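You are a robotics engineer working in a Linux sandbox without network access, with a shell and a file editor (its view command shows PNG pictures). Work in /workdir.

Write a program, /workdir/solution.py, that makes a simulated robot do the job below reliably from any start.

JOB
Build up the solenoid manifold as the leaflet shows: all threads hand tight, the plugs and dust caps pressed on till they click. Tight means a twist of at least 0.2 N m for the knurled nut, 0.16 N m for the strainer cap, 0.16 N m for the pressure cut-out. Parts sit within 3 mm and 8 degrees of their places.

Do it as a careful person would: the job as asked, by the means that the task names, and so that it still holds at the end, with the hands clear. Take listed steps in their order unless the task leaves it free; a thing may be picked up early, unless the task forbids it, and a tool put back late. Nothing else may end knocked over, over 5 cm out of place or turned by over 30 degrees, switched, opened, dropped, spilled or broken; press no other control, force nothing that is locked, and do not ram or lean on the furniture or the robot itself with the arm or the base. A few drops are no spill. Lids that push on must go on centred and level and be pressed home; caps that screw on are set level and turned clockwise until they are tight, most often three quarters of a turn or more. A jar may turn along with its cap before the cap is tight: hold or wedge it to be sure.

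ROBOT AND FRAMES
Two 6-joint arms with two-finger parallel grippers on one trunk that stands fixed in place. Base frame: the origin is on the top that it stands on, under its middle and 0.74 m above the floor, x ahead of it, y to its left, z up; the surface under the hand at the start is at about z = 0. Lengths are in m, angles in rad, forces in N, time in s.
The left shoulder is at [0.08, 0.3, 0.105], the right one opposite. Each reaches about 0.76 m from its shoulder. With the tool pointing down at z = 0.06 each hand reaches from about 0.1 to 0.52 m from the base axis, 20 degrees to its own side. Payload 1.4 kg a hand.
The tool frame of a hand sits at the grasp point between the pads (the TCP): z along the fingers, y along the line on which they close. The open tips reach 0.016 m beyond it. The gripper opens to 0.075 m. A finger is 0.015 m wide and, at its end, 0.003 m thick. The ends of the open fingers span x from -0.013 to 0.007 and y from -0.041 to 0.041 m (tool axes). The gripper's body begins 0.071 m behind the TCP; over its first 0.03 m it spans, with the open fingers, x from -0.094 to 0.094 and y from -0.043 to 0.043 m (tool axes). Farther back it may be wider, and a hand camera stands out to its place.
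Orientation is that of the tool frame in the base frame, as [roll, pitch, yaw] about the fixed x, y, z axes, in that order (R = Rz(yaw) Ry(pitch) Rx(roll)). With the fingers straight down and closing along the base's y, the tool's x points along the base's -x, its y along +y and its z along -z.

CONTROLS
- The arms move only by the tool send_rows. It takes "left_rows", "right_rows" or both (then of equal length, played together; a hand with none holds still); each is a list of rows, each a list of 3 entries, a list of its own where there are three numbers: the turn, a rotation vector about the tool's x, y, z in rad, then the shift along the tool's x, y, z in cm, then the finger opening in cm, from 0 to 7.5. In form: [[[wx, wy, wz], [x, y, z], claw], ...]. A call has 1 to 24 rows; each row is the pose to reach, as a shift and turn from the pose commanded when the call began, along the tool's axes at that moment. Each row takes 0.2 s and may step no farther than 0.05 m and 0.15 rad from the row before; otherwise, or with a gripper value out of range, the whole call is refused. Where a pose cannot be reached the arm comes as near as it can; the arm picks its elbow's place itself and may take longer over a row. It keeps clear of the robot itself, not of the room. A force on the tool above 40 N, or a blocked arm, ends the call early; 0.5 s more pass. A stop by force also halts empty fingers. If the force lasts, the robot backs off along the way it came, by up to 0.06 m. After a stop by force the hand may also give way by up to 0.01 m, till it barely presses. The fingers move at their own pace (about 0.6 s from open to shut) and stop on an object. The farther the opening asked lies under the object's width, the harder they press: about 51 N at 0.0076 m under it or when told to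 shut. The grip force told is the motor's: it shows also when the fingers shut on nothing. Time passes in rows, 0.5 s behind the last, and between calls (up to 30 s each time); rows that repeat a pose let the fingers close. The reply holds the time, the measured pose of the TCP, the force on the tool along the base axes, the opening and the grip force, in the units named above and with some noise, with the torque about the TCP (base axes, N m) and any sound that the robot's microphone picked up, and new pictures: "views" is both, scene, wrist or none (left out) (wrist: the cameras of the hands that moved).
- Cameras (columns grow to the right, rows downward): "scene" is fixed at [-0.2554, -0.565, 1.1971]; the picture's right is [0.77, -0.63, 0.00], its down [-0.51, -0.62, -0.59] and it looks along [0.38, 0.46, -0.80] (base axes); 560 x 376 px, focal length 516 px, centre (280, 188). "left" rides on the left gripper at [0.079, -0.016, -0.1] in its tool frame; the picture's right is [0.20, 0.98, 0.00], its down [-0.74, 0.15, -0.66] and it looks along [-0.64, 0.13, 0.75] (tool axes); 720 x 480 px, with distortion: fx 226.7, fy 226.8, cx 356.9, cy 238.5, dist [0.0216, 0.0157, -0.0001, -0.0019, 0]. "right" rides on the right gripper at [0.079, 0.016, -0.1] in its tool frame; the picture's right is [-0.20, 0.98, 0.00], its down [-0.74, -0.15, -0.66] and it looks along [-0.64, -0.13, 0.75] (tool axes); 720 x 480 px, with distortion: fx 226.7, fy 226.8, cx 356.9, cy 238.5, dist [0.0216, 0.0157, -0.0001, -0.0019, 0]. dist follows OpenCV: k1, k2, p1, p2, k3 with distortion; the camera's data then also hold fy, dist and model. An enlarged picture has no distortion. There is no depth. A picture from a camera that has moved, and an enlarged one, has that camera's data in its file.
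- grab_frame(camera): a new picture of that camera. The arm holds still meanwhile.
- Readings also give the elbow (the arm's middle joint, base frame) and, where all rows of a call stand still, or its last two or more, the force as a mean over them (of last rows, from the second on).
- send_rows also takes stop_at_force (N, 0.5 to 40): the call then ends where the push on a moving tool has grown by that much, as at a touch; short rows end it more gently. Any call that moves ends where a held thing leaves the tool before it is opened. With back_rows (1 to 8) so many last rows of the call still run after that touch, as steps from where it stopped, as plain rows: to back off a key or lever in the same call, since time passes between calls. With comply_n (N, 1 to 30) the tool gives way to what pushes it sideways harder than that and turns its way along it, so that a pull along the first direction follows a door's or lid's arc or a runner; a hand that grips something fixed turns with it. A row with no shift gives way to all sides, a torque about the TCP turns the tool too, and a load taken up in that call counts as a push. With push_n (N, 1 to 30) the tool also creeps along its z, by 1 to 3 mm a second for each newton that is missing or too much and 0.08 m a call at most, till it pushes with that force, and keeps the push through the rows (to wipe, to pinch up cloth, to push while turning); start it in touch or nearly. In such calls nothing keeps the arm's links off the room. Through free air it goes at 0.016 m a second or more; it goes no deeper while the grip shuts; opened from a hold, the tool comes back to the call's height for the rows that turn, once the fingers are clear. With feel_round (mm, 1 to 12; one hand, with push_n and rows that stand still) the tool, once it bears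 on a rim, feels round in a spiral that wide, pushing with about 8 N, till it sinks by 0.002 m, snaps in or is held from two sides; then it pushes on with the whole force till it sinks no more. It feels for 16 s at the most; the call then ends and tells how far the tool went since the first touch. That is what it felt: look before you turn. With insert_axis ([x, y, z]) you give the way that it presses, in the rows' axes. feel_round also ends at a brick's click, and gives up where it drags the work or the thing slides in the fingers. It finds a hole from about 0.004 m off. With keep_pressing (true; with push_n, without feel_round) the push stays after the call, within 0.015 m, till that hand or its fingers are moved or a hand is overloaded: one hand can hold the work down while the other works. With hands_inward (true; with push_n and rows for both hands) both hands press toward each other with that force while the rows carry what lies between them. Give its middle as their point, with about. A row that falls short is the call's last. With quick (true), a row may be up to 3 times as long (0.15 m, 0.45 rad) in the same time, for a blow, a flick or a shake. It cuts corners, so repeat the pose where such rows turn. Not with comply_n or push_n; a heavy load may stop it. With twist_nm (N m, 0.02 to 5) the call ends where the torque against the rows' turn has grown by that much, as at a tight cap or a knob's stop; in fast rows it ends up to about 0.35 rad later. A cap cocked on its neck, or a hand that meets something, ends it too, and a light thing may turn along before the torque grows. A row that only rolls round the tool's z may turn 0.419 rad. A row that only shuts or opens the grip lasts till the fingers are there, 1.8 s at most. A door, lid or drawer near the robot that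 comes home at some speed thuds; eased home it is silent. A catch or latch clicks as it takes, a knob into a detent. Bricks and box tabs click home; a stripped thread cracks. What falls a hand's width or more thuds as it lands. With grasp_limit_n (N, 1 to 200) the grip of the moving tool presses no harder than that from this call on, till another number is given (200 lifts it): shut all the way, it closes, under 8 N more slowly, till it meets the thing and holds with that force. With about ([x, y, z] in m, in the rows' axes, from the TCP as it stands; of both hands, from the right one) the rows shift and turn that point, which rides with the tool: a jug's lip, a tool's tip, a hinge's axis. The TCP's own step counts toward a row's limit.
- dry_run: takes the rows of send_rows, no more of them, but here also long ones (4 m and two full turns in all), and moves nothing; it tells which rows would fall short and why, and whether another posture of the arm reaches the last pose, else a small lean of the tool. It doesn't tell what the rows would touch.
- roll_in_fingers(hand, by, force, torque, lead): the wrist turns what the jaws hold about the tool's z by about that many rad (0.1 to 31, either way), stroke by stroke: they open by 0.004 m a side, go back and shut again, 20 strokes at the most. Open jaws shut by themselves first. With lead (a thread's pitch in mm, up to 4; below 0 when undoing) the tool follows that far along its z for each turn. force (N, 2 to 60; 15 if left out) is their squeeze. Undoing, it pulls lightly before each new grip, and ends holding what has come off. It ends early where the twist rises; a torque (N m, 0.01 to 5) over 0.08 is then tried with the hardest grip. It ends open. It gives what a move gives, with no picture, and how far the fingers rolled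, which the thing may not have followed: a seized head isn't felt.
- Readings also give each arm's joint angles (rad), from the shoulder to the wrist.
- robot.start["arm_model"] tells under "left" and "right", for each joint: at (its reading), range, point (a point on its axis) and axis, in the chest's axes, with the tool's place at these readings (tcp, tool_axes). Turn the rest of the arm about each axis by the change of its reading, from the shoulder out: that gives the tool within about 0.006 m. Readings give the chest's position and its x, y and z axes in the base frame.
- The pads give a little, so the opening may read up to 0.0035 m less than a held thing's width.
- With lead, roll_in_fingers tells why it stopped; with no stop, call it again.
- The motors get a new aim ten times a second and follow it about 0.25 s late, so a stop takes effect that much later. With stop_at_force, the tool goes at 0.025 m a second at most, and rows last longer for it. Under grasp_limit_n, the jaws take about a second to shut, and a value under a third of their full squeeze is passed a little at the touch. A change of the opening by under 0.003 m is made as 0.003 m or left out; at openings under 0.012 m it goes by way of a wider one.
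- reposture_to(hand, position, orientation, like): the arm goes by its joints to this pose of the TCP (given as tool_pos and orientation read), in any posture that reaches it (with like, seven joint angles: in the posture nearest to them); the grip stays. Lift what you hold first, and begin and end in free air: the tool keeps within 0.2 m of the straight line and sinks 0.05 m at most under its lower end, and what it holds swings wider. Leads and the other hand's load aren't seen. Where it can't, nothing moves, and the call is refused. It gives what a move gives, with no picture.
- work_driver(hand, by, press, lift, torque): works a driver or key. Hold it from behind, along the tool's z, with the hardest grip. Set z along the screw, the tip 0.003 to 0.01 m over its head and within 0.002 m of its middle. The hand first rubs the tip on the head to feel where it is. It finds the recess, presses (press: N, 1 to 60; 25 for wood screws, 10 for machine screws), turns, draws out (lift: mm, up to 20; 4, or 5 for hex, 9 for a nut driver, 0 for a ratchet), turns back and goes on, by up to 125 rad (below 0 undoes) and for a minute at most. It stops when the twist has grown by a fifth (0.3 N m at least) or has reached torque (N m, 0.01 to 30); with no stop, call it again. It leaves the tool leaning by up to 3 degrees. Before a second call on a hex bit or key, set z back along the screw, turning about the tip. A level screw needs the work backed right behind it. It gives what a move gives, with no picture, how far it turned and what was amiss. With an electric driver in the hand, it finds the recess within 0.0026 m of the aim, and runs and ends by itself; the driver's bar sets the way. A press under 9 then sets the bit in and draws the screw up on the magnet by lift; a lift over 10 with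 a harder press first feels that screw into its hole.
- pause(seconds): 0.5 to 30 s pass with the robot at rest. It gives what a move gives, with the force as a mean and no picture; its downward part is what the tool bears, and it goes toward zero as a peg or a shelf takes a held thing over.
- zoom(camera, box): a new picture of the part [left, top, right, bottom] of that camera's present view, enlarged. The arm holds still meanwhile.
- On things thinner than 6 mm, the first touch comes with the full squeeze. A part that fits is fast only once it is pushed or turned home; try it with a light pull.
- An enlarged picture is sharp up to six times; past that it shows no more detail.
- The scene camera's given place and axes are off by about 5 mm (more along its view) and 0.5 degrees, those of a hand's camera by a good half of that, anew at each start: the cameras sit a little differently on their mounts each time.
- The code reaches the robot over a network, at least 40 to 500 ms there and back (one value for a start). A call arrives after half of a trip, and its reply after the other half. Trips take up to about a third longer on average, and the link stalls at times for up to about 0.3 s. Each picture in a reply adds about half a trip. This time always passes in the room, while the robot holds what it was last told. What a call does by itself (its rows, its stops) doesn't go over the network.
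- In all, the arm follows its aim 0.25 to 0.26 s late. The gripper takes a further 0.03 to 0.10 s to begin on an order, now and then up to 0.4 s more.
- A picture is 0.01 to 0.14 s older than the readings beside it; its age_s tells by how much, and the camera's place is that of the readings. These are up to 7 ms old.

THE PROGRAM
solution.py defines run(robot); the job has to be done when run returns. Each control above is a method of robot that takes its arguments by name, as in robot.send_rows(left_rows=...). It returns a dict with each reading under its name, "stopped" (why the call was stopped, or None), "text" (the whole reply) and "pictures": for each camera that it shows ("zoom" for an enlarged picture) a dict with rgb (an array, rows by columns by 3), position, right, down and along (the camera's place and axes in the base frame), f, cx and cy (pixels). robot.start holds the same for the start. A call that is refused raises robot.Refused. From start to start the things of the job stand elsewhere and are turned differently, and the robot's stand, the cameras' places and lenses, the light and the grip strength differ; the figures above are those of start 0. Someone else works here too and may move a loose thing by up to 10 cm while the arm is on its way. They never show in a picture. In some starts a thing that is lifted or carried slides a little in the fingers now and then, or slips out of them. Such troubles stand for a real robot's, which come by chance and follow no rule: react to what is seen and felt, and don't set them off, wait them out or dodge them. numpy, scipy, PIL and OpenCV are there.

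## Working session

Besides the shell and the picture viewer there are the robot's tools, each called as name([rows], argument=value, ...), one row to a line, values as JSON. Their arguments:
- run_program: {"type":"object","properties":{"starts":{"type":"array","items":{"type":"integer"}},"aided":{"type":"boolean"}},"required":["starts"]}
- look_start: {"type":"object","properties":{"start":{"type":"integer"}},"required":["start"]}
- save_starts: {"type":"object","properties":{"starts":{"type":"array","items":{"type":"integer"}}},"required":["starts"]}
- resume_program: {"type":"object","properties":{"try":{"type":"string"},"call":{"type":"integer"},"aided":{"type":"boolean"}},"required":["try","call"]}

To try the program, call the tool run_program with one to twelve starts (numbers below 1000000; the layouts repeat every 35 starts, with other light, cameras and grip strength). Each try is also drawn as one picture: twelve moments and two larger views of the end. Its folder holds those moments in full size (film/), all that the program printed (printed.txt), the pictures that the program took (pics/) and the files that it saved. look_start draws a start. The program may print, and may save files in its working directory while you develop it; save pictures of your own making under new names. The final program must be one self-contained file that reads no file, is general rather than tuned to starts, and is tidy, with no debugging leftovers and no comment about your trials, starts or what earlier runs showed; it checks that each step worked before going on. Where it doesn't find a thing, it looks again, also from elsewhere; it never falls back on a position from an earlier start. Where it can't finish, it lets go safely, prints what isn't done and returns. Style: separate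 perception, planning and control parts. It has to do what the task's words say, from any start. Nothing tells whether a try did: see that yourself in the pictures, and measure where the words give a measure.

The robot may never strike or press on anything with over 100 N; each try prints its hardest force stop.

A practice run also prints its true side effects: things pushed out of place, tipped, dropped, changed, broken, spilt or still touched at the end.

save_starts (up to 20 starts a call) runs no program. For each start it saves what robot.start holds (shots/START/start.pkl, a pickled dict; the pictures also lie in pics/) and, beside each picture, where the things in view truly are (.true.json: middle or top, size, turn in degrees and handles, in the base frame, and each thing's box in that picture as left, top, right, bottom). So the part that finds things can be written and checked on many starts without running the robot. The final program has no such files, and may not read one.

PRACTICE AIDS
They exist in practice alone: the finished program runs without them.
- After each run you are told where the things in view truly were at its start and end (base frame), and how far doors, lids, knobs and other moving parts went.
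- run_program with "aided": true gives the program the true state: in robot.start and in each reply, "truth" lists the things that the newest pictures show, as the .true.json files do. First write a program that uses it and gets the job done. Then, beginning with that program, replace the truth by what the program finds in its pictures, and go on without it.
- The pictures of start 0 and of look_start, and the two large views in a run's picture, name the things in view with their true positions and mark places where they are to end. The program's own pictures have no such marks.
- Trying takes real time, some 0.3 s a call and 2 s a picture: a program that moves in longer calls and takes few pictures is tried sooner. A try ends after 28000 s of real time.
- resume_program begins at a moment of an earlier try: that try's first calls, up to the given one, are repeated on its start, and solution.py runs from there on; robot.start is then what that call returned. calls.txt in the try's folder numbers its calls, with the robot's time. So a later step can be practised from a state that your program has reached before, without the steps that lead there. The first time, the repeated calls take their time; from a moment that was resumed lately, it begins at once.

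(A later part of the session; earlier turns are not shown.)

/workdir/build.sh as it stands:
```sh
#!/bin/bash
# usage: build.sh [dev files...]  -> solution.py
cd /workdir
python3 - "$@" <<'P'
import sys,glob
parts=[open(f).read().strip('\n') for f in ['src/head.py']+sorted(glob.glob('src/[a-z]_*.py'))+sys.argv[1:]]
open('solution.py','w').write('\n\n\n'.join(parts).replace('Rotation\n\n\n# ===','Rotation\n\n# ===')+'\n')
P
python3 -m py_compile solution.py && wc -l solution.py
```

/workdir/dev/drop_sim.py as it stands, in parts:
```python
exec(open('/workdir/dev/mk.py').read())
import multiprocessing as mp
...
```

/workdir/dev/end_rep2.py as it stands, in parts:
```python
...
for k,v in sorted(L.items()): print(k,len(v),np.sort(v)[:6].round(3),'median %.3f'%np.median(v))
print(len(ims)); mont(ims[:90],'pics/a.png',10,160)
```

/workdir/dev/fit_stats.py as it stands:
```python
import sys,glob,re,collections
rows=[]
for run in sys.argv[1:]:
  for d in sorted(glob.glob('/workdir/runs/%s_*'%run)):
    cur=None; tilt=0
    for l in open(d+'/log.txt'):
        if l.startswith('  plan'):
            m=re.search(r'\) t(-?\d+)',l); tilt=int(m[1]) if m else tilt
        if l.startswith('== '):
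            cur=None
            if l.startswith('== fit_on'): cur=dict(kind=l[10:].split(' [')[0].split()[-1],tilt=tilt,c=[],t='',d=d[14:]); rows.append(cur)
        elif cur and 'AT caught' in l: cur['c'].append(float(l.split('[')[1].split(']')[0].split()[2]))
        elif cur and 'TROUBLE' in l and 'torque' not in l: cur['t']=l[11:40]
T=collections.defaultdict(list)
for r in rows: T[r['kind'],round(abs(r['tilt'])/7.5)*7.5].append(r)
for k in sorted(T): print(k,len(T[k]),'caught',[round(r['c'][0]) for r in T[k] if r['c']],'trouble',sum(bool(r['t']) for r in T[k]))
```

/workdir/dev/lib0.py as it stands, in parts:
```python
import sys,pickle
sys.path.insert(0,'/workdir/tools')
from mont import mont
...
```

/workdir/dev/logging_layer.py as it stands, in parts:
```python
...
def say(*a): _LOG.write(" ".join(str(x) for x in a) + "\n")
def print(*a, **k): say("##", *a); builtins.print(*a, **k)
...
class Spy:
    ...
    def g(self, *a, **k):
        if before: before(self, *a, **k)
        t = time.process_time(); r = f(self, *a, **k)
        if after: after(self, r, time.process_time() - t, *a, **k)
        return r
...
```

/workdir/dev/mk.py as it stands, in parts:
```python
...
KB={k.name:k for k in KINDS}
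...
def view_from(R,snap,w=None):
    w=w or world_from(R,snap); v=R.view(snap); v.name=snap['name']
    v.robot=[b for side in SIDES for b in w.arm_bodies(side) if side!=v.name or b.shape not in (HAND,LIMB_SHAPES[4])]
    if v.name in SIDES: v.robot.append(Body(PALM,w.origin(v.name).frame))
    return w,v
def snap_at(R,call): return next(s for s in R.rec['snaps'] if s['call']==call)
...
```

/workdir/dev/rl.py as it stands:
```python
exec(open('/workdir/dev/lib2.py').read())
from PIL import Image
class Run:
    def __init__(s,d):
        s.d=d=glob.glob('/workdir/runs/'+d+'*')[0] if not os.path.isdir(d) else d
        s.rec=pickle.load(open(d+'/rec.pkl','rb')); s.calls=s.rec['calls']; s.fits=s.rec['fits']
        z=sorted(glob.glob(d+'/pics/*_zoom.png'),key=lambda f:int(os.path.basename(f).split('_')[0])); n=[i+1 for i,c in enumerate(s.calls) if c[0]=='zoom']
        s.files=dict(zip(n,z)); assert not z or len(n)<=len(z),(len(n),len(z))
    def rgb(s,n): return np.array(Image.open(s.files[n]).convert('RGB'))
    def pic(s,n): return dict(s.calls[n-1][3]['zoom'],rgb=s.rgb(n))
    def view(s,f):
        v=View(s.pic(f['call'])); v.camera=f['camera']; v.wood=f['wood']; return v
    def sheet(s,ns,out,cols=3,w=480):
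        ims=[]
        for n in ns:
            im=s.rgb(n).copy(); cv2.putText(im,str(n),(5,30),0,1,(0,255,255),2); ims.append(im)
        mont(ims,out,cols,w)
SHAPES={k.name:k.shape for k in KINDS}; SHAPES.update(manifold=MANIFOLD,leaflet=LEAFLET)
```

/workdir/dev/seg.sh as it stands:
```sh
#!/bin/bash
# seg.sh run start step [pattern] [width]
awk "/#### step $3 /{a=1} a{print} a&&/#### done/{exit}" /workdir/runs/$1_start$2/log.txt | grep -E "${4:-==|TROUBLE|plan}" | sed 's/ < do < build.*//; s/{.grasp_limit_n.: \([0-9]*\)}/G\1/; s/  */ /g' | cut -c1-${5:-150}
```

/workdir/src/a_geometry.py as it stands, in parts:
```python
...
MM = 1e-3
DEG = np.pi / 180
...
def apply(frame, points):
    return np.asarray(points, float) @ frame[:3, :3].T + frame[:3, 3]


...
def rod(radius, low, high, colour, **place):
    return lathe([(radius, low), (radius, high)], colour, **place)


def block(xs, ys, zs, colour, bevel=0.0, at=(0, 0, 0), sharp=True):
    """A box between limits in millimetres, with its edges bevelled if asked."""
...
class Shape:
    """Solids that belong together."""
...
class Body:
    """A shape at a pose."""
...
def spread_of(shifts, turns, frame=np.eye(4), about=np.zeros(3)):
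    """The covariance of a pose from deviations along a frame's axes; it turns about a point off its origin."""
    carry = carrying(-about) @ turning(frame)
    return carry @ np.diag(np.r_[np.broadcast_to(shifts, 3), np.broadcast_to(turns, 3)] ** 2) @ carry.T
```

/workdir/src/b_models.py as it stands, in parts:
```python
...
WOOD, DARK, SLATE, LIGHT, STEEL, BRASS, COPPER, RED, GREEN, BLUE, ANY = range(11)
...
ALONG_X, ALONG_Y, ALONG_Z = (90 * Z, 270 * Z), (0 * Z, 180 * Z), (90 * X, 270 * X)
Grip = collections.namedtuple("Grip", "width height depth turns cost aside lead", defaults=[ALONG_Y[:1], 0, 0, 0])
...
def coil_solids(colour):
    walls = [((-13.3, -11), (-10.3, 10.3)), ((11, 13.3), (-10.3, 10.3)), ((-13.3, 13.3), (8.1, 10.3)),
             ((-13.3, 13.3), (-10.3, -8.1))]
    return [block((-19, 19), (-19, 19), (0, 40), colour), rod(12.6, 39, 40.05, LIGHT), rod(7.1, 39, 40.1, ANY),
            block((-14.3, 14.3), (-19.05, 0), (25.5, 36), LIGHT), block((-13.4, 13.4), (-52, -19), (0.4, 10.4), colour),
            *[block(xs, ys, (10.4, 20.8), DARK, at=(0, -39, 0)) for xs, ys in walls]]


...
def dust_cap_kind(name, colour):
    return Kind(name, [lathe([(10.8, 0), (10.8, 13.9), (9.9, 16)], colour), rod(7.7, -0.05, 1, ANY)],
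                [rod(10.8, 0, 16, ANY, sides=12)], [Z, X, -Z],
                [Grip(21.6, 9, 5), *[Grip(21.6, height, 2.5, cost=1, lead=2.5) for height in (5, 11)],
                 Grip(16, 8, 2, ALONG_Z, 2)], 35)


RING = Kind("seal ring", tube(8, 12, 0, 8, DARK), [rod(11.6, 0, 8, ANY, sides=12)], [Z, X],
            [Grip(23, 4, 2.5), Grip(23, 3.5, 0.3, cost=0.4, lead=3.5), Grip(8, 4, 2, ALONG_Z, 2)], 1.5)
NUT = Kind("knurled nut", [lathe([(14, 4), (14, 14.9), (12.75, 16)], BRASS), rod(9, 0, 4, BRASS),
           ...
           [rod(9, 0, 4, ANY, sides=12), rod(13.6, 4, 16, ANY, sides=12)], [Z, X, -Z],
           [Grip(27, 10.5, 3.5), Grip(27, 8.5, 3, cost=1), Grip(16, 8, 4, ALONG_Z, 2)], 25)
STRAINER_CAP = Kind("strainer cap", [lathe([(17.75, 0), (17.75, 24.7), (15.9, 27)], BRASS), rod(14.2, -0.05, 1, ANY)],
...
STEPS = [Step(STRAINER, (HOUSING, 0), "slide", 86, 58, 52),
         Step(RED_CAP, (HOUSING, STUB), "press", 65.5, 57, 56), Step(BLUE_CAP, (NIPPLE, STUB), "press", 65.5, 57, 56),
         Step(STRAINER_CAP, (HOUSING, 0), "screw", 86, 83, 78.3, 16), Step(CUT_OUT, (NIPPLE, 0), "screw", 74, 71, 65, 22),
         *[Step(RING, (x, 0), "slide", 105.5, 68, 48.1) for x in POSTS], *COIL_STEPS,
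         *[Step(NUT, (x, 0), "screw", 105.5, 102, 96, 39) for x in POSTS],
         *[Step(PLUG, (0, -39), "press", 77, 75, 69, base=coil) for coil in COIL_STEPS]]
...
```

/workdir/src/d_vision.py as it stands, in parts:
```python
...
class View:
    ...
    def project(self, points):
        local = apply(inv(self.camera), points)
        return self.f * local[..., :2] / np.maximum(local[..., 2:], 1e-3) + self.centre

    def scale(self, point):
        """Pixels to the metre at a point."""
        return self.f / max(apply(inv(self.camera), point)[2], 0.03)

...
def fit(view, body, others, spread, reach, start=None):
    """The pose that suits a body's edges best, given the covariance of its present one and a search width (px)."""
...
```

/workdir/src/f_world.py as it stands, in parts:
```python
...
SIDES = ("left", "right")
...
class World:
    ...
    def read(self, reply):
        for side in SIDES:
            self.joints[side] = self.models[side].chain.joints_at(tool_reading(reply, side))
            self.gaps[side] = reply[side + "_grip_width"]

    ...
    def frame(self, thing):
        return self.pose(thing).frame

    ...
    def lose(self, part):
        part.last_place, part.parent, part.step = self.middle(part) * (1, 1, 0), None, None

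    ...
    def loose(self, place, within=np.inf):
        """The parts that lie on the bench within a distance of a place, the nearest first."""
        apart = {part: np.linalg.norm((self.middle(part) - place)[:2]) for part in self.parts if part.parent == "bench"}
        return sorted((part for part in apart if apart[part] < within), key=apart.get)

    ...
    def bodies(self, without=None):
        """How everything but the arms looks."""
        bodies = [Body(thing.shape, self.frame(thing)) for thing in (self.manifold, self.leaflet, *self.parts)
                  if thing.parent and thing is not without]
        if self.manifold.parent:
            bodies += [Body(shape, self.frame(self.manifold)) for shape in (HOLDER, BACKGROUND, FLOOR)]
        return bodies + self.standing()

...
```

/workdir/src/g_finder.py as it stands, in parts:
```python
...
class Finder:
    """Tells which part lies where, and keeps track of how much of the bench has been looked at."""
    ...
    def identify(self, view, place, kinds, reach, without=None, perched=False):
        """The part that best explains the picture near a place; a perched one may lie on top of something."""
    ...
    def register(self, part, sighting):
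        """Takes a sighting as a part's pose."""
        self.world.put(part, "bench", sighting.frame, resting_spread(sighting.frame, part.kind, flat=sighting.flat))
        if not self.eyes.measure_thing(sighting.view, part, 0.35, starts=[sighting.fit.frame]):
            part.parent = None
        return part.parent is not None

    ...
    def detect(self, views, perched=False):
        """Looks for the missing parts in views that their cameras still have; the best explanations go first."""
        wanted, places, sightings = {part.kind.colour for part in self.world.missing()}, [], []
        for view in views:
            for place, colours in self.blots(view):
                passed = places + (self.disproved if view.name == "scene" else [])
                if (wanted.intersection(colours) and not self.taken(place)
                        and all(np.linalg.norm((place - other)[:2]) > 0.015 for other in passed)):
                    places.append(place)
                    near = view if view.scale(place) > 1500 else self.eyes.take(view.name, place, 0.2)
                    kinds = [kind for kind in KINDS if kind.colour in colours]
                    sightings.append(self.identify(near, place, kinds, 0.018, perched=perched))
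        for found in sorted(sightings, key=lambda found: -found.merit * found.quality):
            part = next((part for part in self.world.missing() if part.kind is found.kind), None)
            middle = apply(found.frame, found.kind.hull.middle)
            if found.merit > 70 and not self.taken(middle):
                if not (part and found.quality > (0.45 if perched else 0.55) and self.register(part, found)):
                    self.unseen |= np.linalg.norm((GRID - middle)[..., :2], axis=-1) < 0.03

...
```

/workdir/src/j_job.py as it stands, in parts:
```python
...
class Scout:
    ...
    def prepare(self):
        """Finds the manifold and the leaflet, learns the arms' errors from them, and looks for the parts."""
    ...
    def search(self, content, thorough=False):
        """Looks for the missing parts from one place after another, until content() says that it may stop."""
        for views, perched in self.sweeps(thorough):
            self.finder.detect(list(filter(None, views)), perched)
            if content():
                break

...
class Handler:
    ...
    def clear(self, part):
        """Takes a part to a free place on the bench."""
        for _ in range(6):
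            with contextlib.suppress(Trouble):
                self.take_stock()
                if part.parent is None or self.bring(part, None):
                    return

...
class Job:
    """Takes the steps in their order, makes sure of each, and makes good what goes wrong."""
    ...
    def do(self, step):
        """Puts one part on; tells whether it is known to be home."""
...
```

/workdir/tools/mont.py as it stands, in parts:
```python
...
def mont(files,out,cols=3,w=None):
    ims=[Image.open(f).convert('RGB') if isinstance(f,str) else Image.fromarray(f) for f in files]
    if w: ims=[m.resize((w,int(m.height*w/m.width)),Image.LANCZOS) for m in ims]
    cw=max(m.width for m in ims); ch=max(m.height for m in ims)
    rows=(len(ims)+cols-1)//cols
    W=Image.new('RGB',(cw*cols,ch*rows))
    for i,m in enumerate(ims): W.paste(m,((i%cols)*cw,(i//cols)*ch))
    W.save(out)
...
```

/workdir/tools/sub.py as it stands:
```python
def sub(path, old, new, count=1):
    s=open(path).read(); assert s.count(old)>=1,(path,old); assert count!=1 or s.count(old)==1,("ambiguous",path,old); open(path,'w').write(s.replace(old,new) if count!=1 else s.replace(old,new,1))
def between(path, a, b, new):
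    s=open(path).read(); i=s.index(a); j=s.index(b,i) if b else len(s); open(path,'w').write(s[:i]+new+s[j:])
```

```bash
cd /workdir && python3 - <<'EOF'
import glob,re
for d in sorted(glob.glob('runs/027_*')+glob.glob('runs/03[3456]_*')):
    L=open(d+'/log.txt').read().split('\n'); cur='';ng=0;out=[];pg=''
    for i,l in enumerate(L):
        if l.startswith('== '): cur=l
        if l.startswith('== grasp'): ng+=1
        if l.startswith('[') and ' send ' in l:
            if 'held thing left' in l: out.append('#%d %s t%s prev(%s) now(%s)'%(ng,' '.join(cur.split('[')[0].split()[1:]),re.search(r' (\d+)s\]',l).group(1),pg,' '.join(re.search(r'gap (\S+) g (\S+)',l).groups())))
            pg=' '.join(re.search(r'gap (\S+) g (\S+)',l).groups())
    if out: print(d[5:],ng,'|',' | '.join(out))
EOF
dev/seg.sh 036 77 8 "==|TROUBLE|plan|DROP|cand" 150 | head -40
```

```text
027_start0 31 | #13 fit_on seal ring t977 prev(21.8 8.0) now(22.2 48.1)
027_start13 39 | #7 grasp strainer cap t478 prev(35.2 30.3) now(22.4 0.0) | #27 carry knurled nut t2112 prev(26.4 25.6) now(7.6 0.0)
027_start4 31 | #5 carry pressure cut-out t425 prev(25.4 21.3) now(0.0 41.3) | #14 grasp red coil t1151 prev(37.8 27.4) now(7.4 0.0) | #15 grasp red coil t1183 prev(37.8 26.4) now(18.0 0.1)
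027_start7 37 | #18 grasp knurled nut t1178 prev(26.8 22.8) now(0.0 12.2)
033_start11 28 | #11 grasp seal ring t826 prev(24.1 1.6) now(0.5 0.1)
033_start14 29 | #12 grasp seal ring t903 prev(22.7 0.7) now(0.0 9.5)
033_start15 30 | #10 carry seal ring t904 prev(22.6 1.9) now(0.0 0.1) | #13 grasp seal ring t1059 prev(23.3 0.8) now(0.0 1.7) | #19 grasp knurled nut t1600 prev(27.0 20.5) now(8.1 0.1)
033_start43 29 | #12 carry seal ring t894 prev(22.4 2.7) now(0.0 0.0)
033_start48 36 | #19 carry red coil t1118 prev(37.8 30.6) now(8.6 0.1) | #22 carry knurled nut t1233 prev(26.6 25.3) now(0.2 0.0)
035_start19 19 | #1 carry seal ring t173 prev(21.8 3.5) now(0.0 45.6)
035_start40 7 | #3 fit_on seal ring t237 prev(22.9 2.3) now(21.8 6.3) | #4 grasp seal ring t295 prev(20.0 7.3) now(0.0 45.4)
035_start41 6 | #2 fit_on seal ring t273 prev(25.0 0.7) now(23.8 5.2)
036_start77 20 | #20 carry seal ring t1193 prev(23.7 1.8) now(0.0 23.8)
 plan seal ring cpu 0.8 r(0.102 0.001) t0 o9 c1.7 | r(0.338 -0.208) t0 o4 c0.9
== inspect seal ring [102.3 0.5 4. ] 1136s
 cand 671 [102. 1.] seal ring up [0. 0. 1.] m306 q0.80 cpu 0.2
 plan seal ring cpu 0.3 r(0.102 0.001) t0 o9 c1.0 | r(0.338 -0.208) t0 o4 c0.9
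== grasp seal ring [102.4 1.2 4. ] 1140s
 plan seal ring cpu 0.1 r(0.337 -0.208) t0 o4 c0.9
== carry seal ring [102.9 0.4 45. ] 1153s
## DROPPED seal ring [249. -74. 129.]
!! TROUBLE dropped < _dropping_send < travel < carry < _dropping_carry < bring
== search {} ['seal ring']
 cand 687 [ 507. -360.] mesh strainer up [0. 0. 1.] m-0 q0.00 cpu 0.4
 cand 688 [ 333. -192.] seal ring up [1. 0. 0.] m15 q0.00 cpu 0.1
 cand 689 [ 507. -336.] mesh strainer up [0. 0. 1.] m-0 q0.00 cpu 0.4
 cand 690 [339. 9.] mesh strainer up [0. 0. 1.] m0 q0.00 cpu 0.2
 cand 701 [138. -21.] seal ring up [0. 0. 1.] m256 q0.90 cpu 0.5
 cand 702 [315. -84.] seal ring up [0. 0. 1.] m39 q0.00 cpu 0.1
 cand 703 [ 324. -153.] seal ring up [1. 0. 0.] m43 q0.00 cpu 0.1
== searched; missing []
 plan seal ring cpu 0.4 r(0.143 -0.011) t0 o9 c1.4 | r(0.338 -0.208) t0 o4 c0.9
== inspect seal ring [143.2 -11. 4. ] 1166s
 cand 705 [143. -11.] seal ring up [0. 0. 1.] m289 q0.80 cpu 0.2
 plan seal ring cpu 0.2 r(0.143 -0.010) t0 o9 c0.8 | r(0.338 -0.208) t0 o4 c0.9
== grasp seal ring [143.3 -9.9 4. ] 1175s
 plan seal ring cpu 0.1 r(0.337 -0.208) t0 o4 c0.9
== carry seal ring [143. -11. 44.4] 1189s
!! TROUBLE stopped in row 10 (right hand): the held thing left the tool; the commanded pose is now the measured < send < _dropping_send < travel < car
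== clear seal ring [ 324.6 -211.7 170.6] 1193s
== search {} ['seal ring']
 cand 721 [306. -3.] seal ring up [0. 0. 1.] m72 q0.22 cpu 1.6
 cand 722 [315. -78.] seal ring up [0. 0. 1.] m58 q0.00 cpu 0.1
 cand 723 [429. 0.] mesh strainer up [0. 0. 1.] m-0 q0.00 cpu 0.3
 cand 734 [315. -81.] seal ring up [1. 0. 0.] m42 q0.00 cpu 0.1
 cand 735 [ 324. -153.] seal ring up [1. 0. 0.] m44 q0.00 cpu 0.1
 cand 738 [303. 3.] seal ring up [0. 0. 1.] m79 q-0.16 cpu 1.8
 cand 739 [471. 18.] mesh strainer up [0. 0. 1.] m-0 q0.00 cpu 0.3
 cand 740 [342. -87.] seal ring up [1. 0. 0.] m41 q0.00 cpu 0.3
 cand 743 [ 504. -336.] mesh strainer up [0. 0. 1.] m-0 q0.00 cpu 0.3
 cand 744 [306. -6.] seal ring up [0. 0. 1.] m54 q0.16 cpu 1.7
 cand 748 [ 123. -261.] seal ring up [0. 0. 1.] m251 q0.80 cpu 0.7
 cand 749 [ 282. -474.] mesh strainer up [0. 0. 1.] m-0 q0.00 cpu 0.3
```

```bash
cd /workdir && dev/seg.sh 036 76 13 "==|TROUBLE|plan|DROP" 150 | head -20;  dev/seg.sh 036 76 14 "==|TROUBLE|plan|DROP" 150 | uniq -c | head -40; python3 - <<'EOF'
import pickle
R=pickle.load(open('/workdir/runs/036_start76/rec.pkl','rb'))
seen=set()
for i,c in enumerate(R['calls']):
    if c[2].get('heard') and i>850: print(i+1,'heard',c[2]['heard'],c[2].get('clock'))
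EOF
```

```text
 plan knurled nut cpu 0.4 r(0.422 -0.461) t0 o9 c1.1 | r(0.352 -0.247) t0 o4 c1.2 s2.7
== inspect knurled nut [ 421.9 -461.4 7.9] 1504s
 plan knurled nut cpu 0.1 r(0.421 -0.462) t0 o9 c0.4 | r(0.352 -0.247) t0 o4 c1.3 s2.7
== grasp knurled nut [ 421.3 -462. 8. ] 1509s
 plan knurled nut cpu 0.0 r(0.352 -0.247) t0 o4 c1.3 s2.7
== carry knurled nut [ 422. -459.7 45.4] 1527s
## DROPPED knurled nut [ 377. -373. 160.]
!! TROUBLE dropped < _dropping_send < travel < carry < _dropping_carry < bring
== search {} ['knurled nut']
!! TROUBLE there is no free way < travel < look_with < look_at < sweeps < search < take_stock < choose
== searched; missing ['knurled nut']
 plan knurled nut cpu 0.1 r(0.164 -0.402) t0 o9 c1.3 | r(0.352 -0.246) t0 o4 c1.2 s2.7
== inspect knurled nut [ 164.4 -401.6 8. ] 1635s
 plan knurled nut cpu 0.1 r(0.164 -0.403) t0 o9 c0.7 | r(0.352 -0.246) t0 o4 c1.3 s2.7
== grasp knurled nut [ 164.1 -402.7 8. ] 1639s
 plan knurled nut cpu 0.0 r(0.352 -0.247) t0 o4 c1.3 s2.7
== carry knurled nut [ 163.7 -402.3 51.6] 1655s
== fit_on knurled nut [ 351.5 -248.3 130.4] 1658s
!! TROUBLE stopped in row 20 (right hand): the torque grew by the amount asked; the commanded pose is now the m < send < _dropping_send < follow < str
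!! TROUBLE stopped in row 4 (right hand): the torque grew by the amount asked; the commanded pose is now the me < send < _dropping_send < follow < str
      1 == search {'thorough': True} ['knurled nut']
      1 == searched; missing []
      1  plan knurled nut cpu 5.4 
      1 == make_room knurled nut [ 308.6 -167.1 21.8] 1953s
      1 == inspect knurled nut [ 308.6 -167.1 21.8] 1953s
      1 !! TROUBLE the knurled nut is not where it was < inspect < make_room < next_hold < bring
      1 == search {} ['knurled nut']
      1 == searched; missing ['knurled nut']
      1 == search {'thorough': True} ['knurled nut']
      1 == searched; missing []
      1  plan knurled nut cpu 7.2 
      1 == make_room knurled nut [ 308.7 -155.7 21.8] 2144s
      1 == inspect knurled nut [ 308.7 -155.7 21.8] 2144s
      1 !! TROUBLE the knurled nut is not where it was < inspect < make_room < next_hold < bring
      1 == search {} ['knurled nut']
      1 !! TROUBLE there is no free way < travel < look_with < look_at < sweeps < search < take_stock < choose
      1 == searched; missing ['knurled nut']
      1 == search {'thorough': True} ['knurled nut']
     11 !! TROUBLE there is no free way < travel < look_with < look_at < sweeps < search < choose
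      1 == searched; missing ['knurled nut']
      1 !! TROUBLE no knurled nut is to be found < choose
```

```bash
cd /workdir; for r in runs/02[2-9]_* runs/03[0-3]_*; do echo $r $(grep -A2 '^RING = ' $r/solution.py | tr -d '\n' | grep -o '\], [0-9.]*)' | head -1) $(grep -o 'Step(RING.*48.1' $r/solution.py); done | awk '{k=substr($1,6,3); if(k!=p) print; p=k}'; python3 dev/fit_stats.py 027 | grep ring;  python3 dev/fit_stats.py 033 | grep ring; python3 dev/fit_stats.py 036 | grep ring; cat /tmp/ds.txt
```

```text
runs/022_start1 ], 5) Step(RING, (x, 0), "slide", 105.5, 49, 48.1
runs/023_start0 ], 5) Step(RING, (x, 0), "slide", 105.5, 49, 48.1
runs/024_start1 ], 5) Step(RING, (x, 0), "slide", 105.5, 62, 48.1
runs/025_start7 ], 5) Step(RING, (x, 0), "slide", 105.5, 62, 48.1
runs/026_start0 ], 5) Step(RING, (x, 0), "slide", 105.5, 62, 48.1
runs/027_start0 Step(RING, (x, 0), "slide", 105.5, 62, 48.1
runs/028_start0 Step(RING, (x, 0), "slide", 105.5, 62, 48.1
runs/029_start0
runs/030_start10 ], 1.5) Step(RING, (x, 0), "slide", 105.5, 62, 48.1
runs/031_start10 ], 1.5) Step(RING, (x, 0), "slide", 105.5, 62, 48.1
runs/032_start14 ], 1.5) Step(RING, (x, 0), "slide", 105.5, 62, 48.1
runs/033_start10 ], 1.5) Step(RING, (x, 0), "slide", 105.5, 62, 48.1
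('ring', 0.0) 29 caught [102, 90, 64] trouble 2
('ring', 7.5) 6 caught [84] trouble 1
('ring', 15.0) 2 caught [82] trouble 0
('ring', 22.5) 6 caught [94] trouble 1
('ring', 30.0) 1 caught [91] trouble 1
('ring', 0.0) 27 caught [79, 89, 89, 84, 64, 96, 90] trouble 4
('ring', 7.5) 8 caught [89, 64, 83] trouble 1
('ring', 15.0) 1 caught [] trouble 0
('ring', 22.5) 2 caught [] trouble 0
('ring', 30.0) 4 caught [87, 96] trouble 0
('ring', 0.0) 17 caught [90, 82] trouble 1
('ring', 7.5) 1 caught [] trouble 0
('ring', 15.0) 1 caught [] trouble 0
('ring', 37.5) 1 caught [92] trouble 0
('ring', 45.0) 1 caught [94] trouble 0
```

```bash
cd /workdir && python3 - <<'EOF'
import glob,re
for d in sorted(glob.glob('runs/027_*'))[:5]+sorted(glob.glob('runs/036_*'))[:4]:
    L=open(d+'/log.txt').read().split('\n'); on=False; out=[]
    for l in L:
        if l.startswith('== '):
            if on and out: print(d[5:],' '.join(out)[:230])
            on=l.startswith('== fit_on seal ring'); out=[]; st=False
        if not on: continue
        if l.startswith('[') and ' send ' in l: g=re.search(r'gap (\S+) g (\S+) F \[\S+ \S+ (\S+)\]',l).groups(); out.append('%s/%s/%.0f'%(g[0],g[1],float(g[2])))
        if 'AT ' in l:
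            z=re.search(r'\[ *\S+ +\S+ +([0-9.]+)',l).group(1)
            if 'hover' in l and float(z)>105: out=out[-1:]
            out.append('<%s %s>'%(l.split()[1][:3],z))
EOF
```

```text
027_start0 22.2/1.5/-1 <hov 108.7> 23.0/5.2/1 <low 99.2> 23.2/6.3/0 23.2/6.3/1 23.2/5.8/0 <low 63.7> 31.2/0.2/-1 31.2/0.1/-1
027_start0 22.2/1.5/0 <hov 107.1> 23.0/6.7/1 <low 97.4> 23.0/6.8/1 23.0/6.5/1 23.0/6.4/0 <low 60.7> 31.0/0.0/1 31.0/0.0/-2
027_start0 21.0/3.4/-2 <hov 107.4> 21.8/8.0/1 <low 96.6> 22.2/48.1/-0 22.2/48.4/-1
027_start0 22.6/2.7/1 <hov 108.> 23.0/4.6/1 <low 98.> 23.0/5.2/-0 23.0/4.8/1 23.0/4.9/0 <low 62.5> 31.0/0.1/0 31.0/0.0/2
027_start1 21.3/4.4/0 <hov 107.> 23.8/8.2/-0 <low 95.4> 23.8/7.3/-0 23.8/7.4/0 23.8/6.9/1 <low 60.8> 30.8/0.2/0 30.8/0.0/-2
027_start1 21.6/5.5/-1 <hov 108.6> 24.4/10.2/1 <low 96.3> 24.4/10.3/1 24.4/10.5/1 24.4/10.1/0 <low 61.> 31.4/0.1/1 31.4/0.1/-3
027_start1 21.3/4.9/-1 <hov 108.1> 23.8/7.7/2 <low 97.9> 23.8/8.2/1 23.8/7.7/1 23.8/7.6/1 <low 62.1> 30.8/0.0/-0 30.8/0.0/-1
027_start12 21.6/4.3/0 <hov 108.6> 21.6/4.9/3 <low 100.5> 22.4/10.2/1 <cau 91.3> 22.6/11.6/2 <sti 91.6> 22.6/11.2/3 <cau 91.5> 22.6/11.6/1 <sti 91.5> 22.6/11.4/6 <cau 91.2> 22.6/11.6/0 <sti 91.3> 22.6/11.7/3 22.6/11.2/-2 22.6/11.5/-1
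027_start12 22.4/2.5/2 <hov 108.8> 22.8/5.4/1 <low 98.2> 23.0/4.7/1 23.0/4.9/1 23.0/5.0/1 <low 61.2> 31.0/0.1/0 31.0/0.1/-2
027_start12 22.4/1.2/0 <hov 107.5> 22.8/3.5/0 <low 97.4> 22.8/4.3/-1 22.8/4.0/1 22.8/3.6/0 <low 61.6> 30.8/0.0/1 30.8/0.1/-1
027_start12 22.4/0.1/-1 <hov 108.6> 22.4/0.0/2 <low 98.4> 22.4/0.1/0 22.4/0.1/2 22.4/0.0/0 <low 61.8> 31.4/0.0/2 31.4/0.1/-2
027_start12 22.8/2.5/1 <hov 109.1> 24.0/10.3/-1 <low 96.5> 24.0/10.1/0 24.0/10.4/1 24.0/9.9/1 <low 61.6> 31.2/0.1/0 31.2/0.1/-0
027_start13 21.6/3.8/1 <hov 107.4> 24.0/11.2/0 <low 95.1> 24.0/10.8/1 24.0/10.9/0 24.0/10.5/0 <low 58.8> 31.2/0.1/1 31.2/0.1/-2
027_start13 21.6/4.4/-1 <hov 107.7> 21.2/4.3/2 <low 100.> 21.6/4.4/-1 21.6/4.2/-2
027_start13 21.6/4.2/-0 <hov 108.3> 21.6/4.1/0 <low 100.7> 24.0/12.6/-1 24.0/10.9/5 <cau 83.9> 24.0/10.7/1 <sti 84.2> 24.0/10.8/4 <cau 83.7> 24.0/11.1/0 <sti 84.> 24.0/9.9/6 <cau 83.6> 24.0/10.3/-0 <sti 83.3> 24.0/10.4/4 24.0/10.6/-0
027_start13 23.2/0.0/-0 <hov 111.3> 23.2/0.1/1 <low 96.4> 23.2/0.2/0 23.2/0.0/1 23.2/0.2/1 <low 60.2> 31.2/0.0/1 31.2/0.1/-2
027_start13 23.6/0.1/-1 <hov 108.8> 23.6/0.1/1 <low 97.> 23.6/0.1/1 23.6/0.0/1 23.6/0.0/1 <low 62.4> 30.8/0.0/0 30.8/0.1/-2
027_start13 22.8/1.7/-2 <hov 109.1> 23.2/2.2/1 <low 96.3> 23.2/2.7/1 23.2/2.3/1 23.2/2.6/0 <low 59.9> 31.2/0.1/0 31.2/0.0/-1
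027_start13 21.6/3.6/1 <hov 108.5> 24.0/9.1/-0 <low 94.2> 24.0/9.6/1 24.0/9.7/1 24.0/9.5/1 <low 58.9> 31.2/0.0/-0 31.2/0.1/-2
027_start2 22.4/2.5/0 <hov 109.7> 23.6/9.1/2 <low 98.6> 23.8/9.8/2 23.8/10.1/1 23.8/9.8/1 <low 62.8> 30.8/0.0/0 30.8/0.0/-2
027_start2 22.8/2.3/1 <hov 108.7> 24.0/7.5/0 <low 96.1> 24.0/8.2/0 24.0/7.8/0 24.0/7.2/1 <low 59.4> 31.0/0.0/1 31.0/0.2/-1
027_start2 21.6/4.0/-0 <hov 106.7> 21.6/4.6/2 <cau 101.5> 21.6/4.3/2 <sti 101.6> 21.6/4.2/3 <cau 101.5> 21.6/4.6/-1 <sti 99.9> 21.6/4.2/-0 <low 99.8> 24.0/7.1/1 24.0/7.6/6 <cau 82.9> 24.0/7.9/1 <sti 83.4> 24.0/7.7/5 <cau 82.7> 24.0/7.2/1 <st
036_start70 20.8/3.4/-0 <hov 108.6> 23.0/5.6/-3 <low 99.2> 23.0/5.2/0 23.0/5.3/-1 23.0/5.3/-1 23.0/5.0/-0 23.0/5.2/-3 <hov 99.5> 23.0/4.8/2 23.0/4.8/1 23.0/5.5/1 <low 66.2> 31.0/0.0/1 31.0/0.0/-2
036_start70 20.8/3.4/2 <hov 108.7> 22.7/5.8/1 <low 97.4> 22.7/5.7/-1 22.7/5.4/-0 22.7/5.4/-2 22.7/5.6/1 <hov 100.4> 23.0/4.2/4 <cau 93.8> 23.0/4.6/1 <sti 93.3> 23.0/4.0/4 <cau 93.> 23.0/4.8/1 <sti 92.7> 23.0/4.6/3 <cau 92.5> 23.0/4.5/0 <sti 8
036_start70 20.5/4.1/-1 <hov 108.1> 23.0/5.4/-3 <low 98.6> 23.0/5.2/-0 <hov 99.6> 23.0/4.6/2 23.0/4.7/1 23.0/5.1/1 <low 67.9> 31.0/0.0/-0 31.0/0.0/-1
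036_start71 23.5/1.6/0 <hov 108.1> 23.5/1.7/1 <low 102.5> 23.5/1.9/1 24.1/20.3/1 24.7/5.4/0 24.7/6.4/-2 24.7/5.4/-2 <hov 101.2> 24.7/5.6/0 24.7/5.8/0 24.7/5.8/0 <low 67.3> 30.6/0.0/0 30.6/0.2/-1
036_start71 23.1/1.3/-0 <hov 108.3> 23.6/3.6/1 <low 100.1> 23.6/3.7/0 23.6/4.2/1 23.6/3.9/-0 23.6/3.7/1 <hov 99.5> 23.6/3.6/0 23.6/3.6/1 23.6/3.4/0 <low 68.1> 30.8/0.1/1 30.8/0.2/-0
036_start71 23.5/1.8/-1 <hov 108.4> 24.5/6.1/-2 <low 97.9> 24.5/5.9/-1 24.5/5.2/0 24.5/5.4/-1 24.5/5.2/1 24.5/5.2/-0 <hov 98.3> 24.7/5.0/2 <cau 90.3> 24.7/4.9/2 <sti 90.2> 24.7/4.8/4 <cau 90.1> 24.7/4.9/-0 <sti 87.6> 24.7/5.6/-0 24.7/5.0/1 24
036_start72 23.1/0.8/0 <hov 108.> 23.8/5.4/0 <low 99.3> 24.1/5.2/1 <hov 99.> 24.1/5.0/1 24.1/4.8/0 24.1/4.5/0 <low 67.6> 31.1/0.1/1 31.1/0.0/-1
036_start72 23.1/1.3/1 <hov 108.1> 24.1/5.2/1 <low 97.> 24.1/5.3/0 24.1/5.9/-1 24.1/4.8/-1 <hov 98.7> 24.1/4.8/0 24.1/5.1/1 <cau 81.8> 24.1/5.2/0 <sti 82.2> 24.1/5.1/1 24.1/5.1/1 <low 68.7> 31.1/0.1/-0 31.1/0.0/1
036_start72 22.4/3.3/1 <hov 107.> 24.5/5.4/-2 <low 97.7> 24.5/5.2/-2 24.5/5.1/-0 <hov 100.3> 24.5/4.8/0 24.5/4.7/0 24.5/5.0/1 <low 67.9> 30.4/0.0/0 30.4/0.2/-3
036_start73 22.4/3.2/1 <hov 109.3> 24.1/5.5/-2 <low 98.> 24.1/5.7/0 24.1/5.6/-0 24.1/5.5/0 <hov 99.3> 24.1/5.3/1 24.1/6.0/1 24.1/5.8/1 <low 69.5> 31.3/0.2/1 31.3/0.0/-1
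036_start73 23.1/1.6/-2 <hov 108.2> 23.8/5.8/-0 <low 100.6> 23.8/6.3/1 23.8/5.7/0 23.8/6.1/1 23.8/5.6/-1 23.8/5.3/-1 <hov 98.8> 23.8/5.7/1 23.8/5.6/0 23.8/5.5/1 <low 67.> 30.9/0.0/1 30.9/0.1/-1
036_start73 22.4/2.1/1 <hov 108.2> 23.1/4.5/2 <low 97.4> 23.1/4.7/1 23.1/4.1/0 23.1/4.6/-0 23.1/4.3/-0 23.1/4.5/1 <hov 100.> 23.1/3.8/3 23.1/4.7/0 23.1/4.1/1 <low 68.5> 30.9/0.1/1 30.9/0.1/-2
```

```bash
cd /workdir && sleep 560; cat /tmp/ds.txt
```

```text
seal ring ok 39 of 40 moves [ 1 20 12  7] cpu max 16
   FAIL 16 [1. 0. 0.] [ 395. -215.   20.] [126.  23.] 
knurled nut ok 37 of 40 moves [ 3 12  8 15  2] cpu max 29
   FAIL 16 [1. 0. 0.] [ 395. -215.   22.] [126.  23.] 
   ok 23 [ 0.  0. -1.] [273. 219.   8.] [ 44. -65.] t29 c7.8 | t29 c1.0 | t37 c3.2 | t-52 c1.4 | t-52 c2.2 | t37 c1.0 | t0 c1.1 | t0 c1.3
   FAIL 38 [1. 0. 0.] [ 323. -271.   14.] [ 28. -38.] 
   FAIL 39 [1. 0. 0.] [289. 200.  14.] [ 59. -45.] 
red dust cap ok 40 of 40 moves [ 0 16  8 16] cpu max 20
```

```bash
cd /workdir && sleep 500; tail -n +8 /tmp/ds.txt; dev/seg.sh 036 70 11 "==|cand|DROP" 130 | sed -n '6,60p' | grep -v "q0.00" | head -30
```

```text
red dust cap ok 40 of 40 moves [ 0 16  8 16] cpu max 20
strainer cap ok 40 of 40 moves [ 0 18  7 15] cpu max 17
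mesh strainer ok 40 of 40 moves [ 0 19  5 16] cpu max 9
pressure cut-out ok 40 of 40 moves [ 0 12 10 18] cpu max 14
   ok 23 [1. 0. 0.] [102. 209.  13.] [  86. -230.] t29 c7.6 | t0 c0.3 | t-44 c1.6 | t45 c1.0 | t-7 c1.1 | t-7 c1.4
coil plug ok 39 of 40 moves [ 1  2  5 25  7] cpu max 27
   FAIL 39 [0. 0. 1.] [289. 200.  18.] [ 59. -45.] 
== search {} ['red coil']
 cand 973 [501. 159.] red coil up [1. 0. 0.] m1780 q0.53 cpu 3.1
 cand 984 [492. 168.] red coil up [1. 0. 0.] m2237 q0.51 cpu 5.7
 cand 995 [501. 165.] red coil up [1. 0. 0.] m1682 q0.39 cpu 7.6
 cand 998 [495. 162.] red coil up [1. 0. 0.] m1960 q0.49 cpu 7.0
 cand 1007 [504. 171.] red coil up [1. 0. 0.] m1884 q0.42 cpu 8.0
 cand 1010 [498. 168.] red coil up [1. 0. 0.] m1550 q0.35 cpu 6.8
 cand 1019 [501. 174.] red coil up [1. 0. 0.] m1601 q0.34 cpu 6.7
 cand 1022 [498. 168.] red coil up [1. 0. 0.] m1580 q0.36 cpu 6.0
== searched; missing ['red coil']
== search {'thorough': True} ['red coil']
 cand 1037 [492. 168.] red coil up [1. 0. 0.] m2247 q0.51 cpu 4.9
 cand 1040 [501. 165.] red coil up [1. 0. 0.] m1803 q0.39 cpu 6.8
 cand 1053 [498. 159.] red coil up [1. 0. 0.] m1824 q0.49 cpu 7.0
 cand 1056 [504. 174.] red coil up [1. 0. 0.] m2153 q0.44 cpu 7.5
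 cand 1059 [498. 168.] red coil up [1. 0. 0.] m1600 q0.36 cpu 5.9
 cand 1068 [501. 171.] red coil up [1. 0. 0.] m1559 q0.33 cpu 6.3
 cand 1071 [498. 168.] red coil up [1. 0. 0.] m1604 q0.34 cpu 6.0
 cand 1076 [246. 96.] coil plug up [1. 0. 0.] m1021 q0.76 cpu 1.4
 cand 1077 [447. 39.] knurled nut up [0. 0. 1.] m530 q0.75 cpu 1.0
 cand 1078 [468. 33.] knurled nut up [0. 0. 1.] m420 q0.75 cpu 2.1
 cand 1079 [384. 30.] coil plug up [1. 0. 0.] m196 q0.70 cpu 3.1
 cand 1084 [507. 168.] red coil up [1. 0. 0.] m1319 q0.47 cpu 3.0
 cand 1085 [462. 171.] red coil up [1. 0. 0.] m607 q0.33 cpu 5.3
== searched; missing ['knurled nut', 'knurled nut', 'coil plug']
== inspect red coil [479.4 179.7 18.9] 2008s
 cand 1087 [479. 180.] red coil up [1. 0. 0.] m2414 q0.56 cpu 2.0
== grasp red coil [480.2 180.3 19. ] 2023s
== make_room red coil [476.9 183.7 51.2] 2043s
== clear red coil [476.9 183.7 51.2] 2043s
```

```bash
cd /workdir && python3 - <<'EOF'
import sys; sys.path.insert(0,'/workdir/tools')
from sub import *
sub('src/b_models.py',', Grip(8, 4, 2, ALONG_Z, 2)], 1.5)','], 1.5)')
sub('src/b_models.py',', Grip(16, 8, 4, ALONG_Z, 2)], 25)','], 25)')
sub('src/b_models.py''',''' for height in (5, 11)],
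                 Grip(16, 8, 2, ALONG_Z, 2)], 35)''',''' for height in (5, 11)]], 35)''')
sub('src/b_models.py','''[Z, X, -Z],
                    [Grip(35.5, 17, 7), Grip(35.5, 9, 6, cost=1), Grip(27, 13.5, 0, ALONG_Z, 2)], 30)''','''[Z, X, -Z], [Grip(35.5, 17, 7), Grip(35.5, 9, 6, cost=1)], 30)''')
EOF
./build.sh dev/logging_layer.py; cat > dev/sight_ov.py <<'EOF'
exec(open('/workdir/dev/mk.py').read())
ims=[]
for a in sys.argv[3:]:
    st,calls=a.split(':'); R=Run(sys.argv[1]+'_start'+st)
    for call in map(int,calls.split(',')):
        s=next(s for s in R.rec['sights'] if s['call']==call); K=KB[s['kind']]; m=apply(s['frame'],K.hull.middle)
        w,v=view_from(R,snap_at(R,call))
        for p in w.loose(m,0.015): w.lose(p)
        class E: world=w
        x=Finder(E).identify(v,m,[K],0.012); print(st,call,x.frame[2,:3].round(2),x.flat,'q %.2f (was %.2f)'%(x.quality,s['quality']))
        q=v.project(m); h=1.1*K.shape.radius*v.scale(m); A=np.array([[240/h,0,240-q[0]*240/h],[0,240/h,240-q[1]*240/h]]); im=cv2.warpAffine(v.rgb,A,(480,480),flags=cv2.INTER_CUBIC)
        for p,s in zip(x.fit.pixels,x.fit.seen): cv2.circle(im,tuple(np.int32(A@np.r_[p,1])),1,(int(255*(1-s)),int(255*s),255*int(s<0.3)),-1)
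        cv2.putText(im,'%s:%d'%(st,call),(4,20),0,0.7,(0,255,255),2); ims.append(im)
mont(ims,'pics/a.png',int(sys.argv[2]),480)
EOF
grep -h "cand.* coil up" runs/036_start{71,72,73,76,88}/log.txt | grep -v "up .0. 0. 1.]" | head -0; for s in 71 72 73 76 88; do grep -h "cand.* coil up" runs/036_start$s/log.txt | grep -v "up .0. 0. 1.]" | head -3 | sed "s/^/$s/; s/  */ /g"; done; python3 dev/sight_ov.py 036 3 70:973,995,1007,1019,1084,1087
```

```text
2676 solution.py
71 cand 1050 [183. 261.] red coil up [1. 0. 0.] m2179 q0.35 LEAN cpu 5.7
71 cand 1061 [204. 276.] red coil up [1. 0. 0.] m1802 q0.60 cpu 1.8
71 cand 1063 [201. 257.] red coil up [1. 0. 0.] m1847 q0.61 cpu 1.2
72 cand 37 [309. 438.] blue coil up [0. 1. 0.] m196 q0.03 LEAN cpu 2.0
72 cand 772 [156. 537.] green coil up [1. 0. 0.] m2248 q0.57 cpu 1.6
72 cand 774 [174. 514.] green coil up [1. 0. 0.] m1603 q0.53 cpu 5.3
73 cand 762 [408. 441.] green coil up [-1. 0. 0.] m1744 q0.61 cpu 1.7
73 cand 764 [379. 457.] green coil up [-1. 0. 0.] m1903 q0.54 cpu 4.7
88 cand 732 [207. -36.] blue coil up [-1. 0. 0.] m2135 q0.47 cpu 6.0
88 cand 745 [219. -12.] blue coil up [-1. 0. 0.] m2086 q0.57 cpu 1.9
88 cand 749 [202. -29.] blue coil up [-1. 0. 0.] m1810 q0.42 cpu 5.2
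70 973 [1. 0. 0.] True q 0.51 (was 0.53)
70 995 [1. 0. 0.] True q 0.40 (was 0.39)
70 1007 [1. 0. 0.] True q 0.42 (was 0.42)
70 1019 [1. 0. 0.] True q 0.34 (was 0.34)
70 1084 [1. 0. 0.] True q 0.36 (was 0.47)
70 1087 [1. 0. 0.] True q 0.55 (was 0.56)
```

View /workdir/pics/a.png

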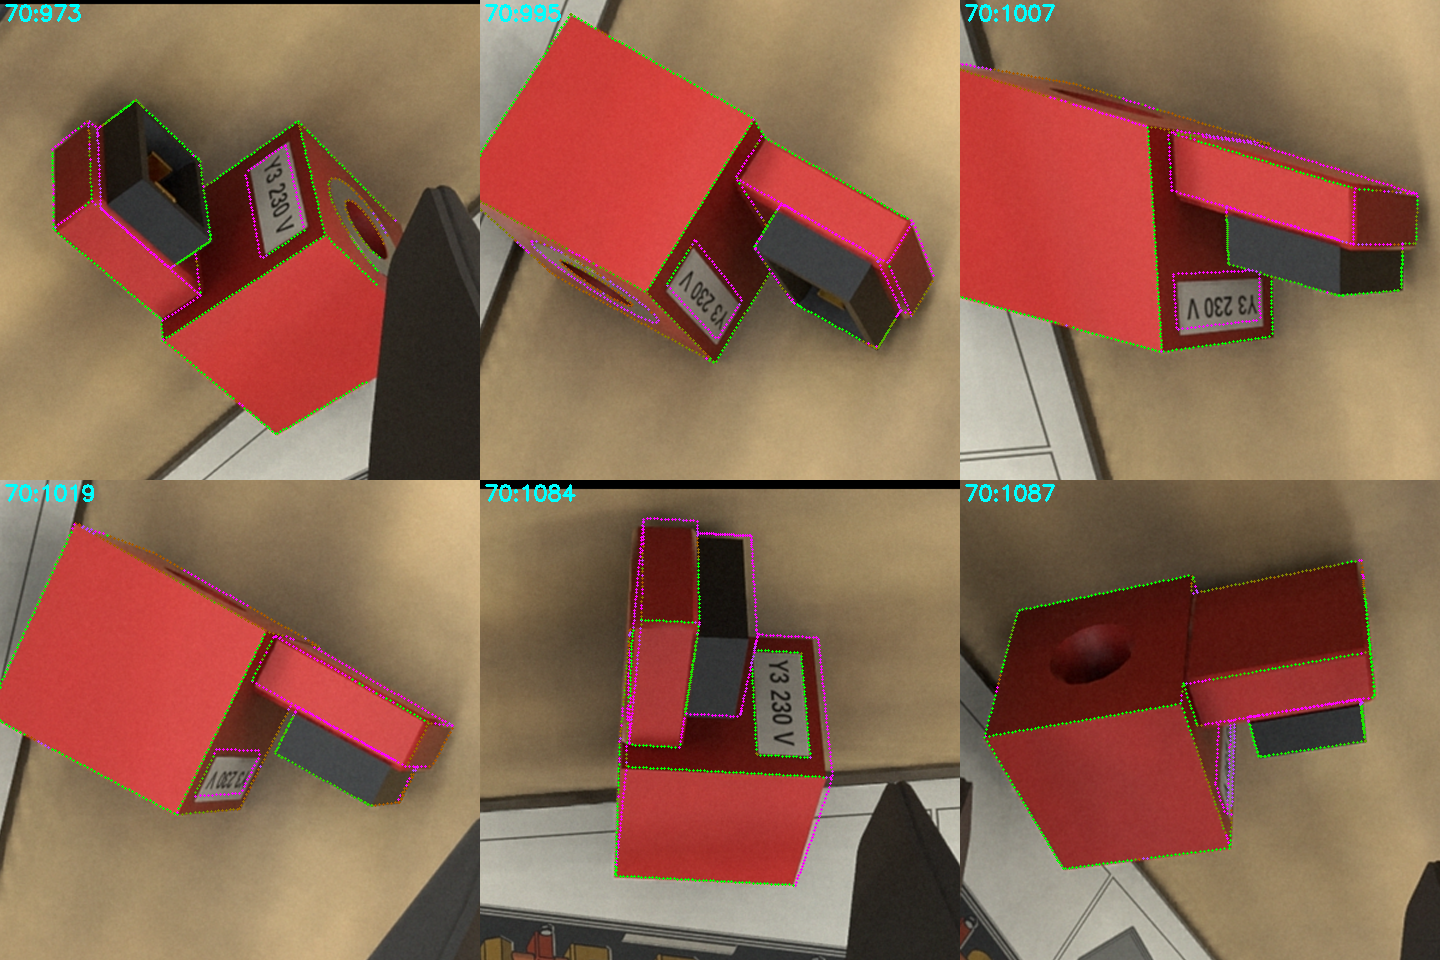

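```bash
cd /workdir && cat > /tmp/t4.py <<'EOF'
exec(open('/workdir/dev/mk.py').read())
S=[]
for d in sorted(glob.glob('/workdir/runs/036_*')):
    R=Run(d)
    for s in R.rec['sights']:
        if s['kind'].endswith('coil') and s['quality']>0.3 and snap_at(R,s['call'])['name']!='scene' and s['merit']>1200:
            K=KB[s['kind']]; m=apply(s['frame'],K.hull.middle); w,v=view_from(R,snap_at(R,s['call']))
            for p in w.loose(m,0.015): w.lose(p)
            S.append((v,K,s['frame'],w.bodies()))
up=[s for s in S if s[2][2,2]>0.9][::3]; ly=[s for s in S if s[2][2,2]<0.9][::2]; print(len(up),len(ly))
def solids(c,lz0,lz1,lx,cz0,cz1,cx,cy,top,r):
    walls = [((-13.3, -11), (-10.3, 10.3)), ((11, 13.3), (-10.3, 10.3)), ((-13.3, 13.3), (8.1, 10.3)),((-13.3, 13.3), (-10.3, -8.1))]
    return [block((-19, 19), (-19, 19), (0, 40), c), rod(r, 39, 40.05, LIGHT), rod(7.1, 39, 40.1, ANY),
            block((-lx, lx), (-19.05, 0), (lz0, lz1), LIGHT), block((-cx, cx), (-cy, -19), (cz0, cz1), c),
            *[block(xs, ys, (cz1, top), DARK, at=(0, -39, 0)) for xs, ys in walls]]
def score(P,G):
    return np.mean([fit(v,Body(Shape(solids(K.colour,*P)),f),B,spread_of(2*MM,2*DEG),8).quality for v,K,f,B in G])
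P=np.array([25.5,36,14.3,0.4,10.4,13.4,52,20.8,12.6]); print(P,score(P,up),score(P,ly))
P=np.array([26.3,36.8,14.3,1,11,13.4,52,20.8,12.6]); best=score(P,up+ly); print(P,score(P,up),score(P,ly))
for k in range(9):
    for d in (0.35,-0.35):
        ok=False
        while True:
            Q=P.copy(); Q[k]+=d; s=score(Q,up+ly)
            if s<=best+0.001: break
            P,best,ok=Q,s,True
        if ok: break
print(P,score(P,up),score(P,ly))
EOF
time python3 /tmp/t4.py
```

```text
16 25
[25.5 36.  14.3  0.4 10.4 13.4 52.  20.8 12.6] 0.7899162989229984 0.5292583609308225
[26.3 36.8 14.3  1.  11.  13.4 52.  20.8 12.6] 0.7993372055945387 0.5382366795493335
[26.3  36.8  14.3   0.3  11.7  13.4  51.65 20.8  12.6 ] 0.8145991377397417 0.674161789521517
real	1m6.266s
user	1m5.824s
sys	0m0.368s
```

```bash
cd /workdir && python3 - <<'EOF'
import sys; sys.path.insert(0,'/workdir/tools')
from sub import *
sub('src/b_models.py','''            block((-14.3, 14.3), (-19.05, 0), (25.5, 36), LIGHT), block((-13.4, 13.4), (-52, -19), (0.4, 10.4), colour),
            *[block(xs, ys, (10.4, 20.8), DARK''','''            block((-14.3, 14.3), (-19.05, 0), (26.3, 36.8), LIGHT), block((-13.4, 13.4), (-51.7, -19), (0.3, 11.7), colour),
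            *[block(xs, ys, (11.7, 20.8), DARK''')
sub('src/g_finder.py','''                if not (part and found.quality > (0.45 if perched else 0.55) and self.register(part, found)):''','''                lenient = perched or (found.merit > 1200 and found.view.name in SIDES)
                if not (part and found.quality > (0.45 if lenient else 0.55) and self.register(part, found)):''')
EOF
cat > dev/subset.py <<'EOF'
def _subset(self):
    self.scout.prepare(); w = self.world
    for k in range(10):
        RING.squeeze = (1.5, 3.5)[k % 2]; say("#### SQUEEZE", RING.squeeze)
        rings = [p for p in w.loose(np.array([0.25, 0, 0])) if p.kind is RING]
        if rings: self.handler.failed_holds = []; self.handler.clear(rings[0])
    for k in (5, 6, 7):
        self.do(STEPS[k])
Job.build = _subset
Job.finish = lambda self: None
EOF
./build.sh dev/logging_layer.py dev/subset.py
```

```text
2689 solution.py
```

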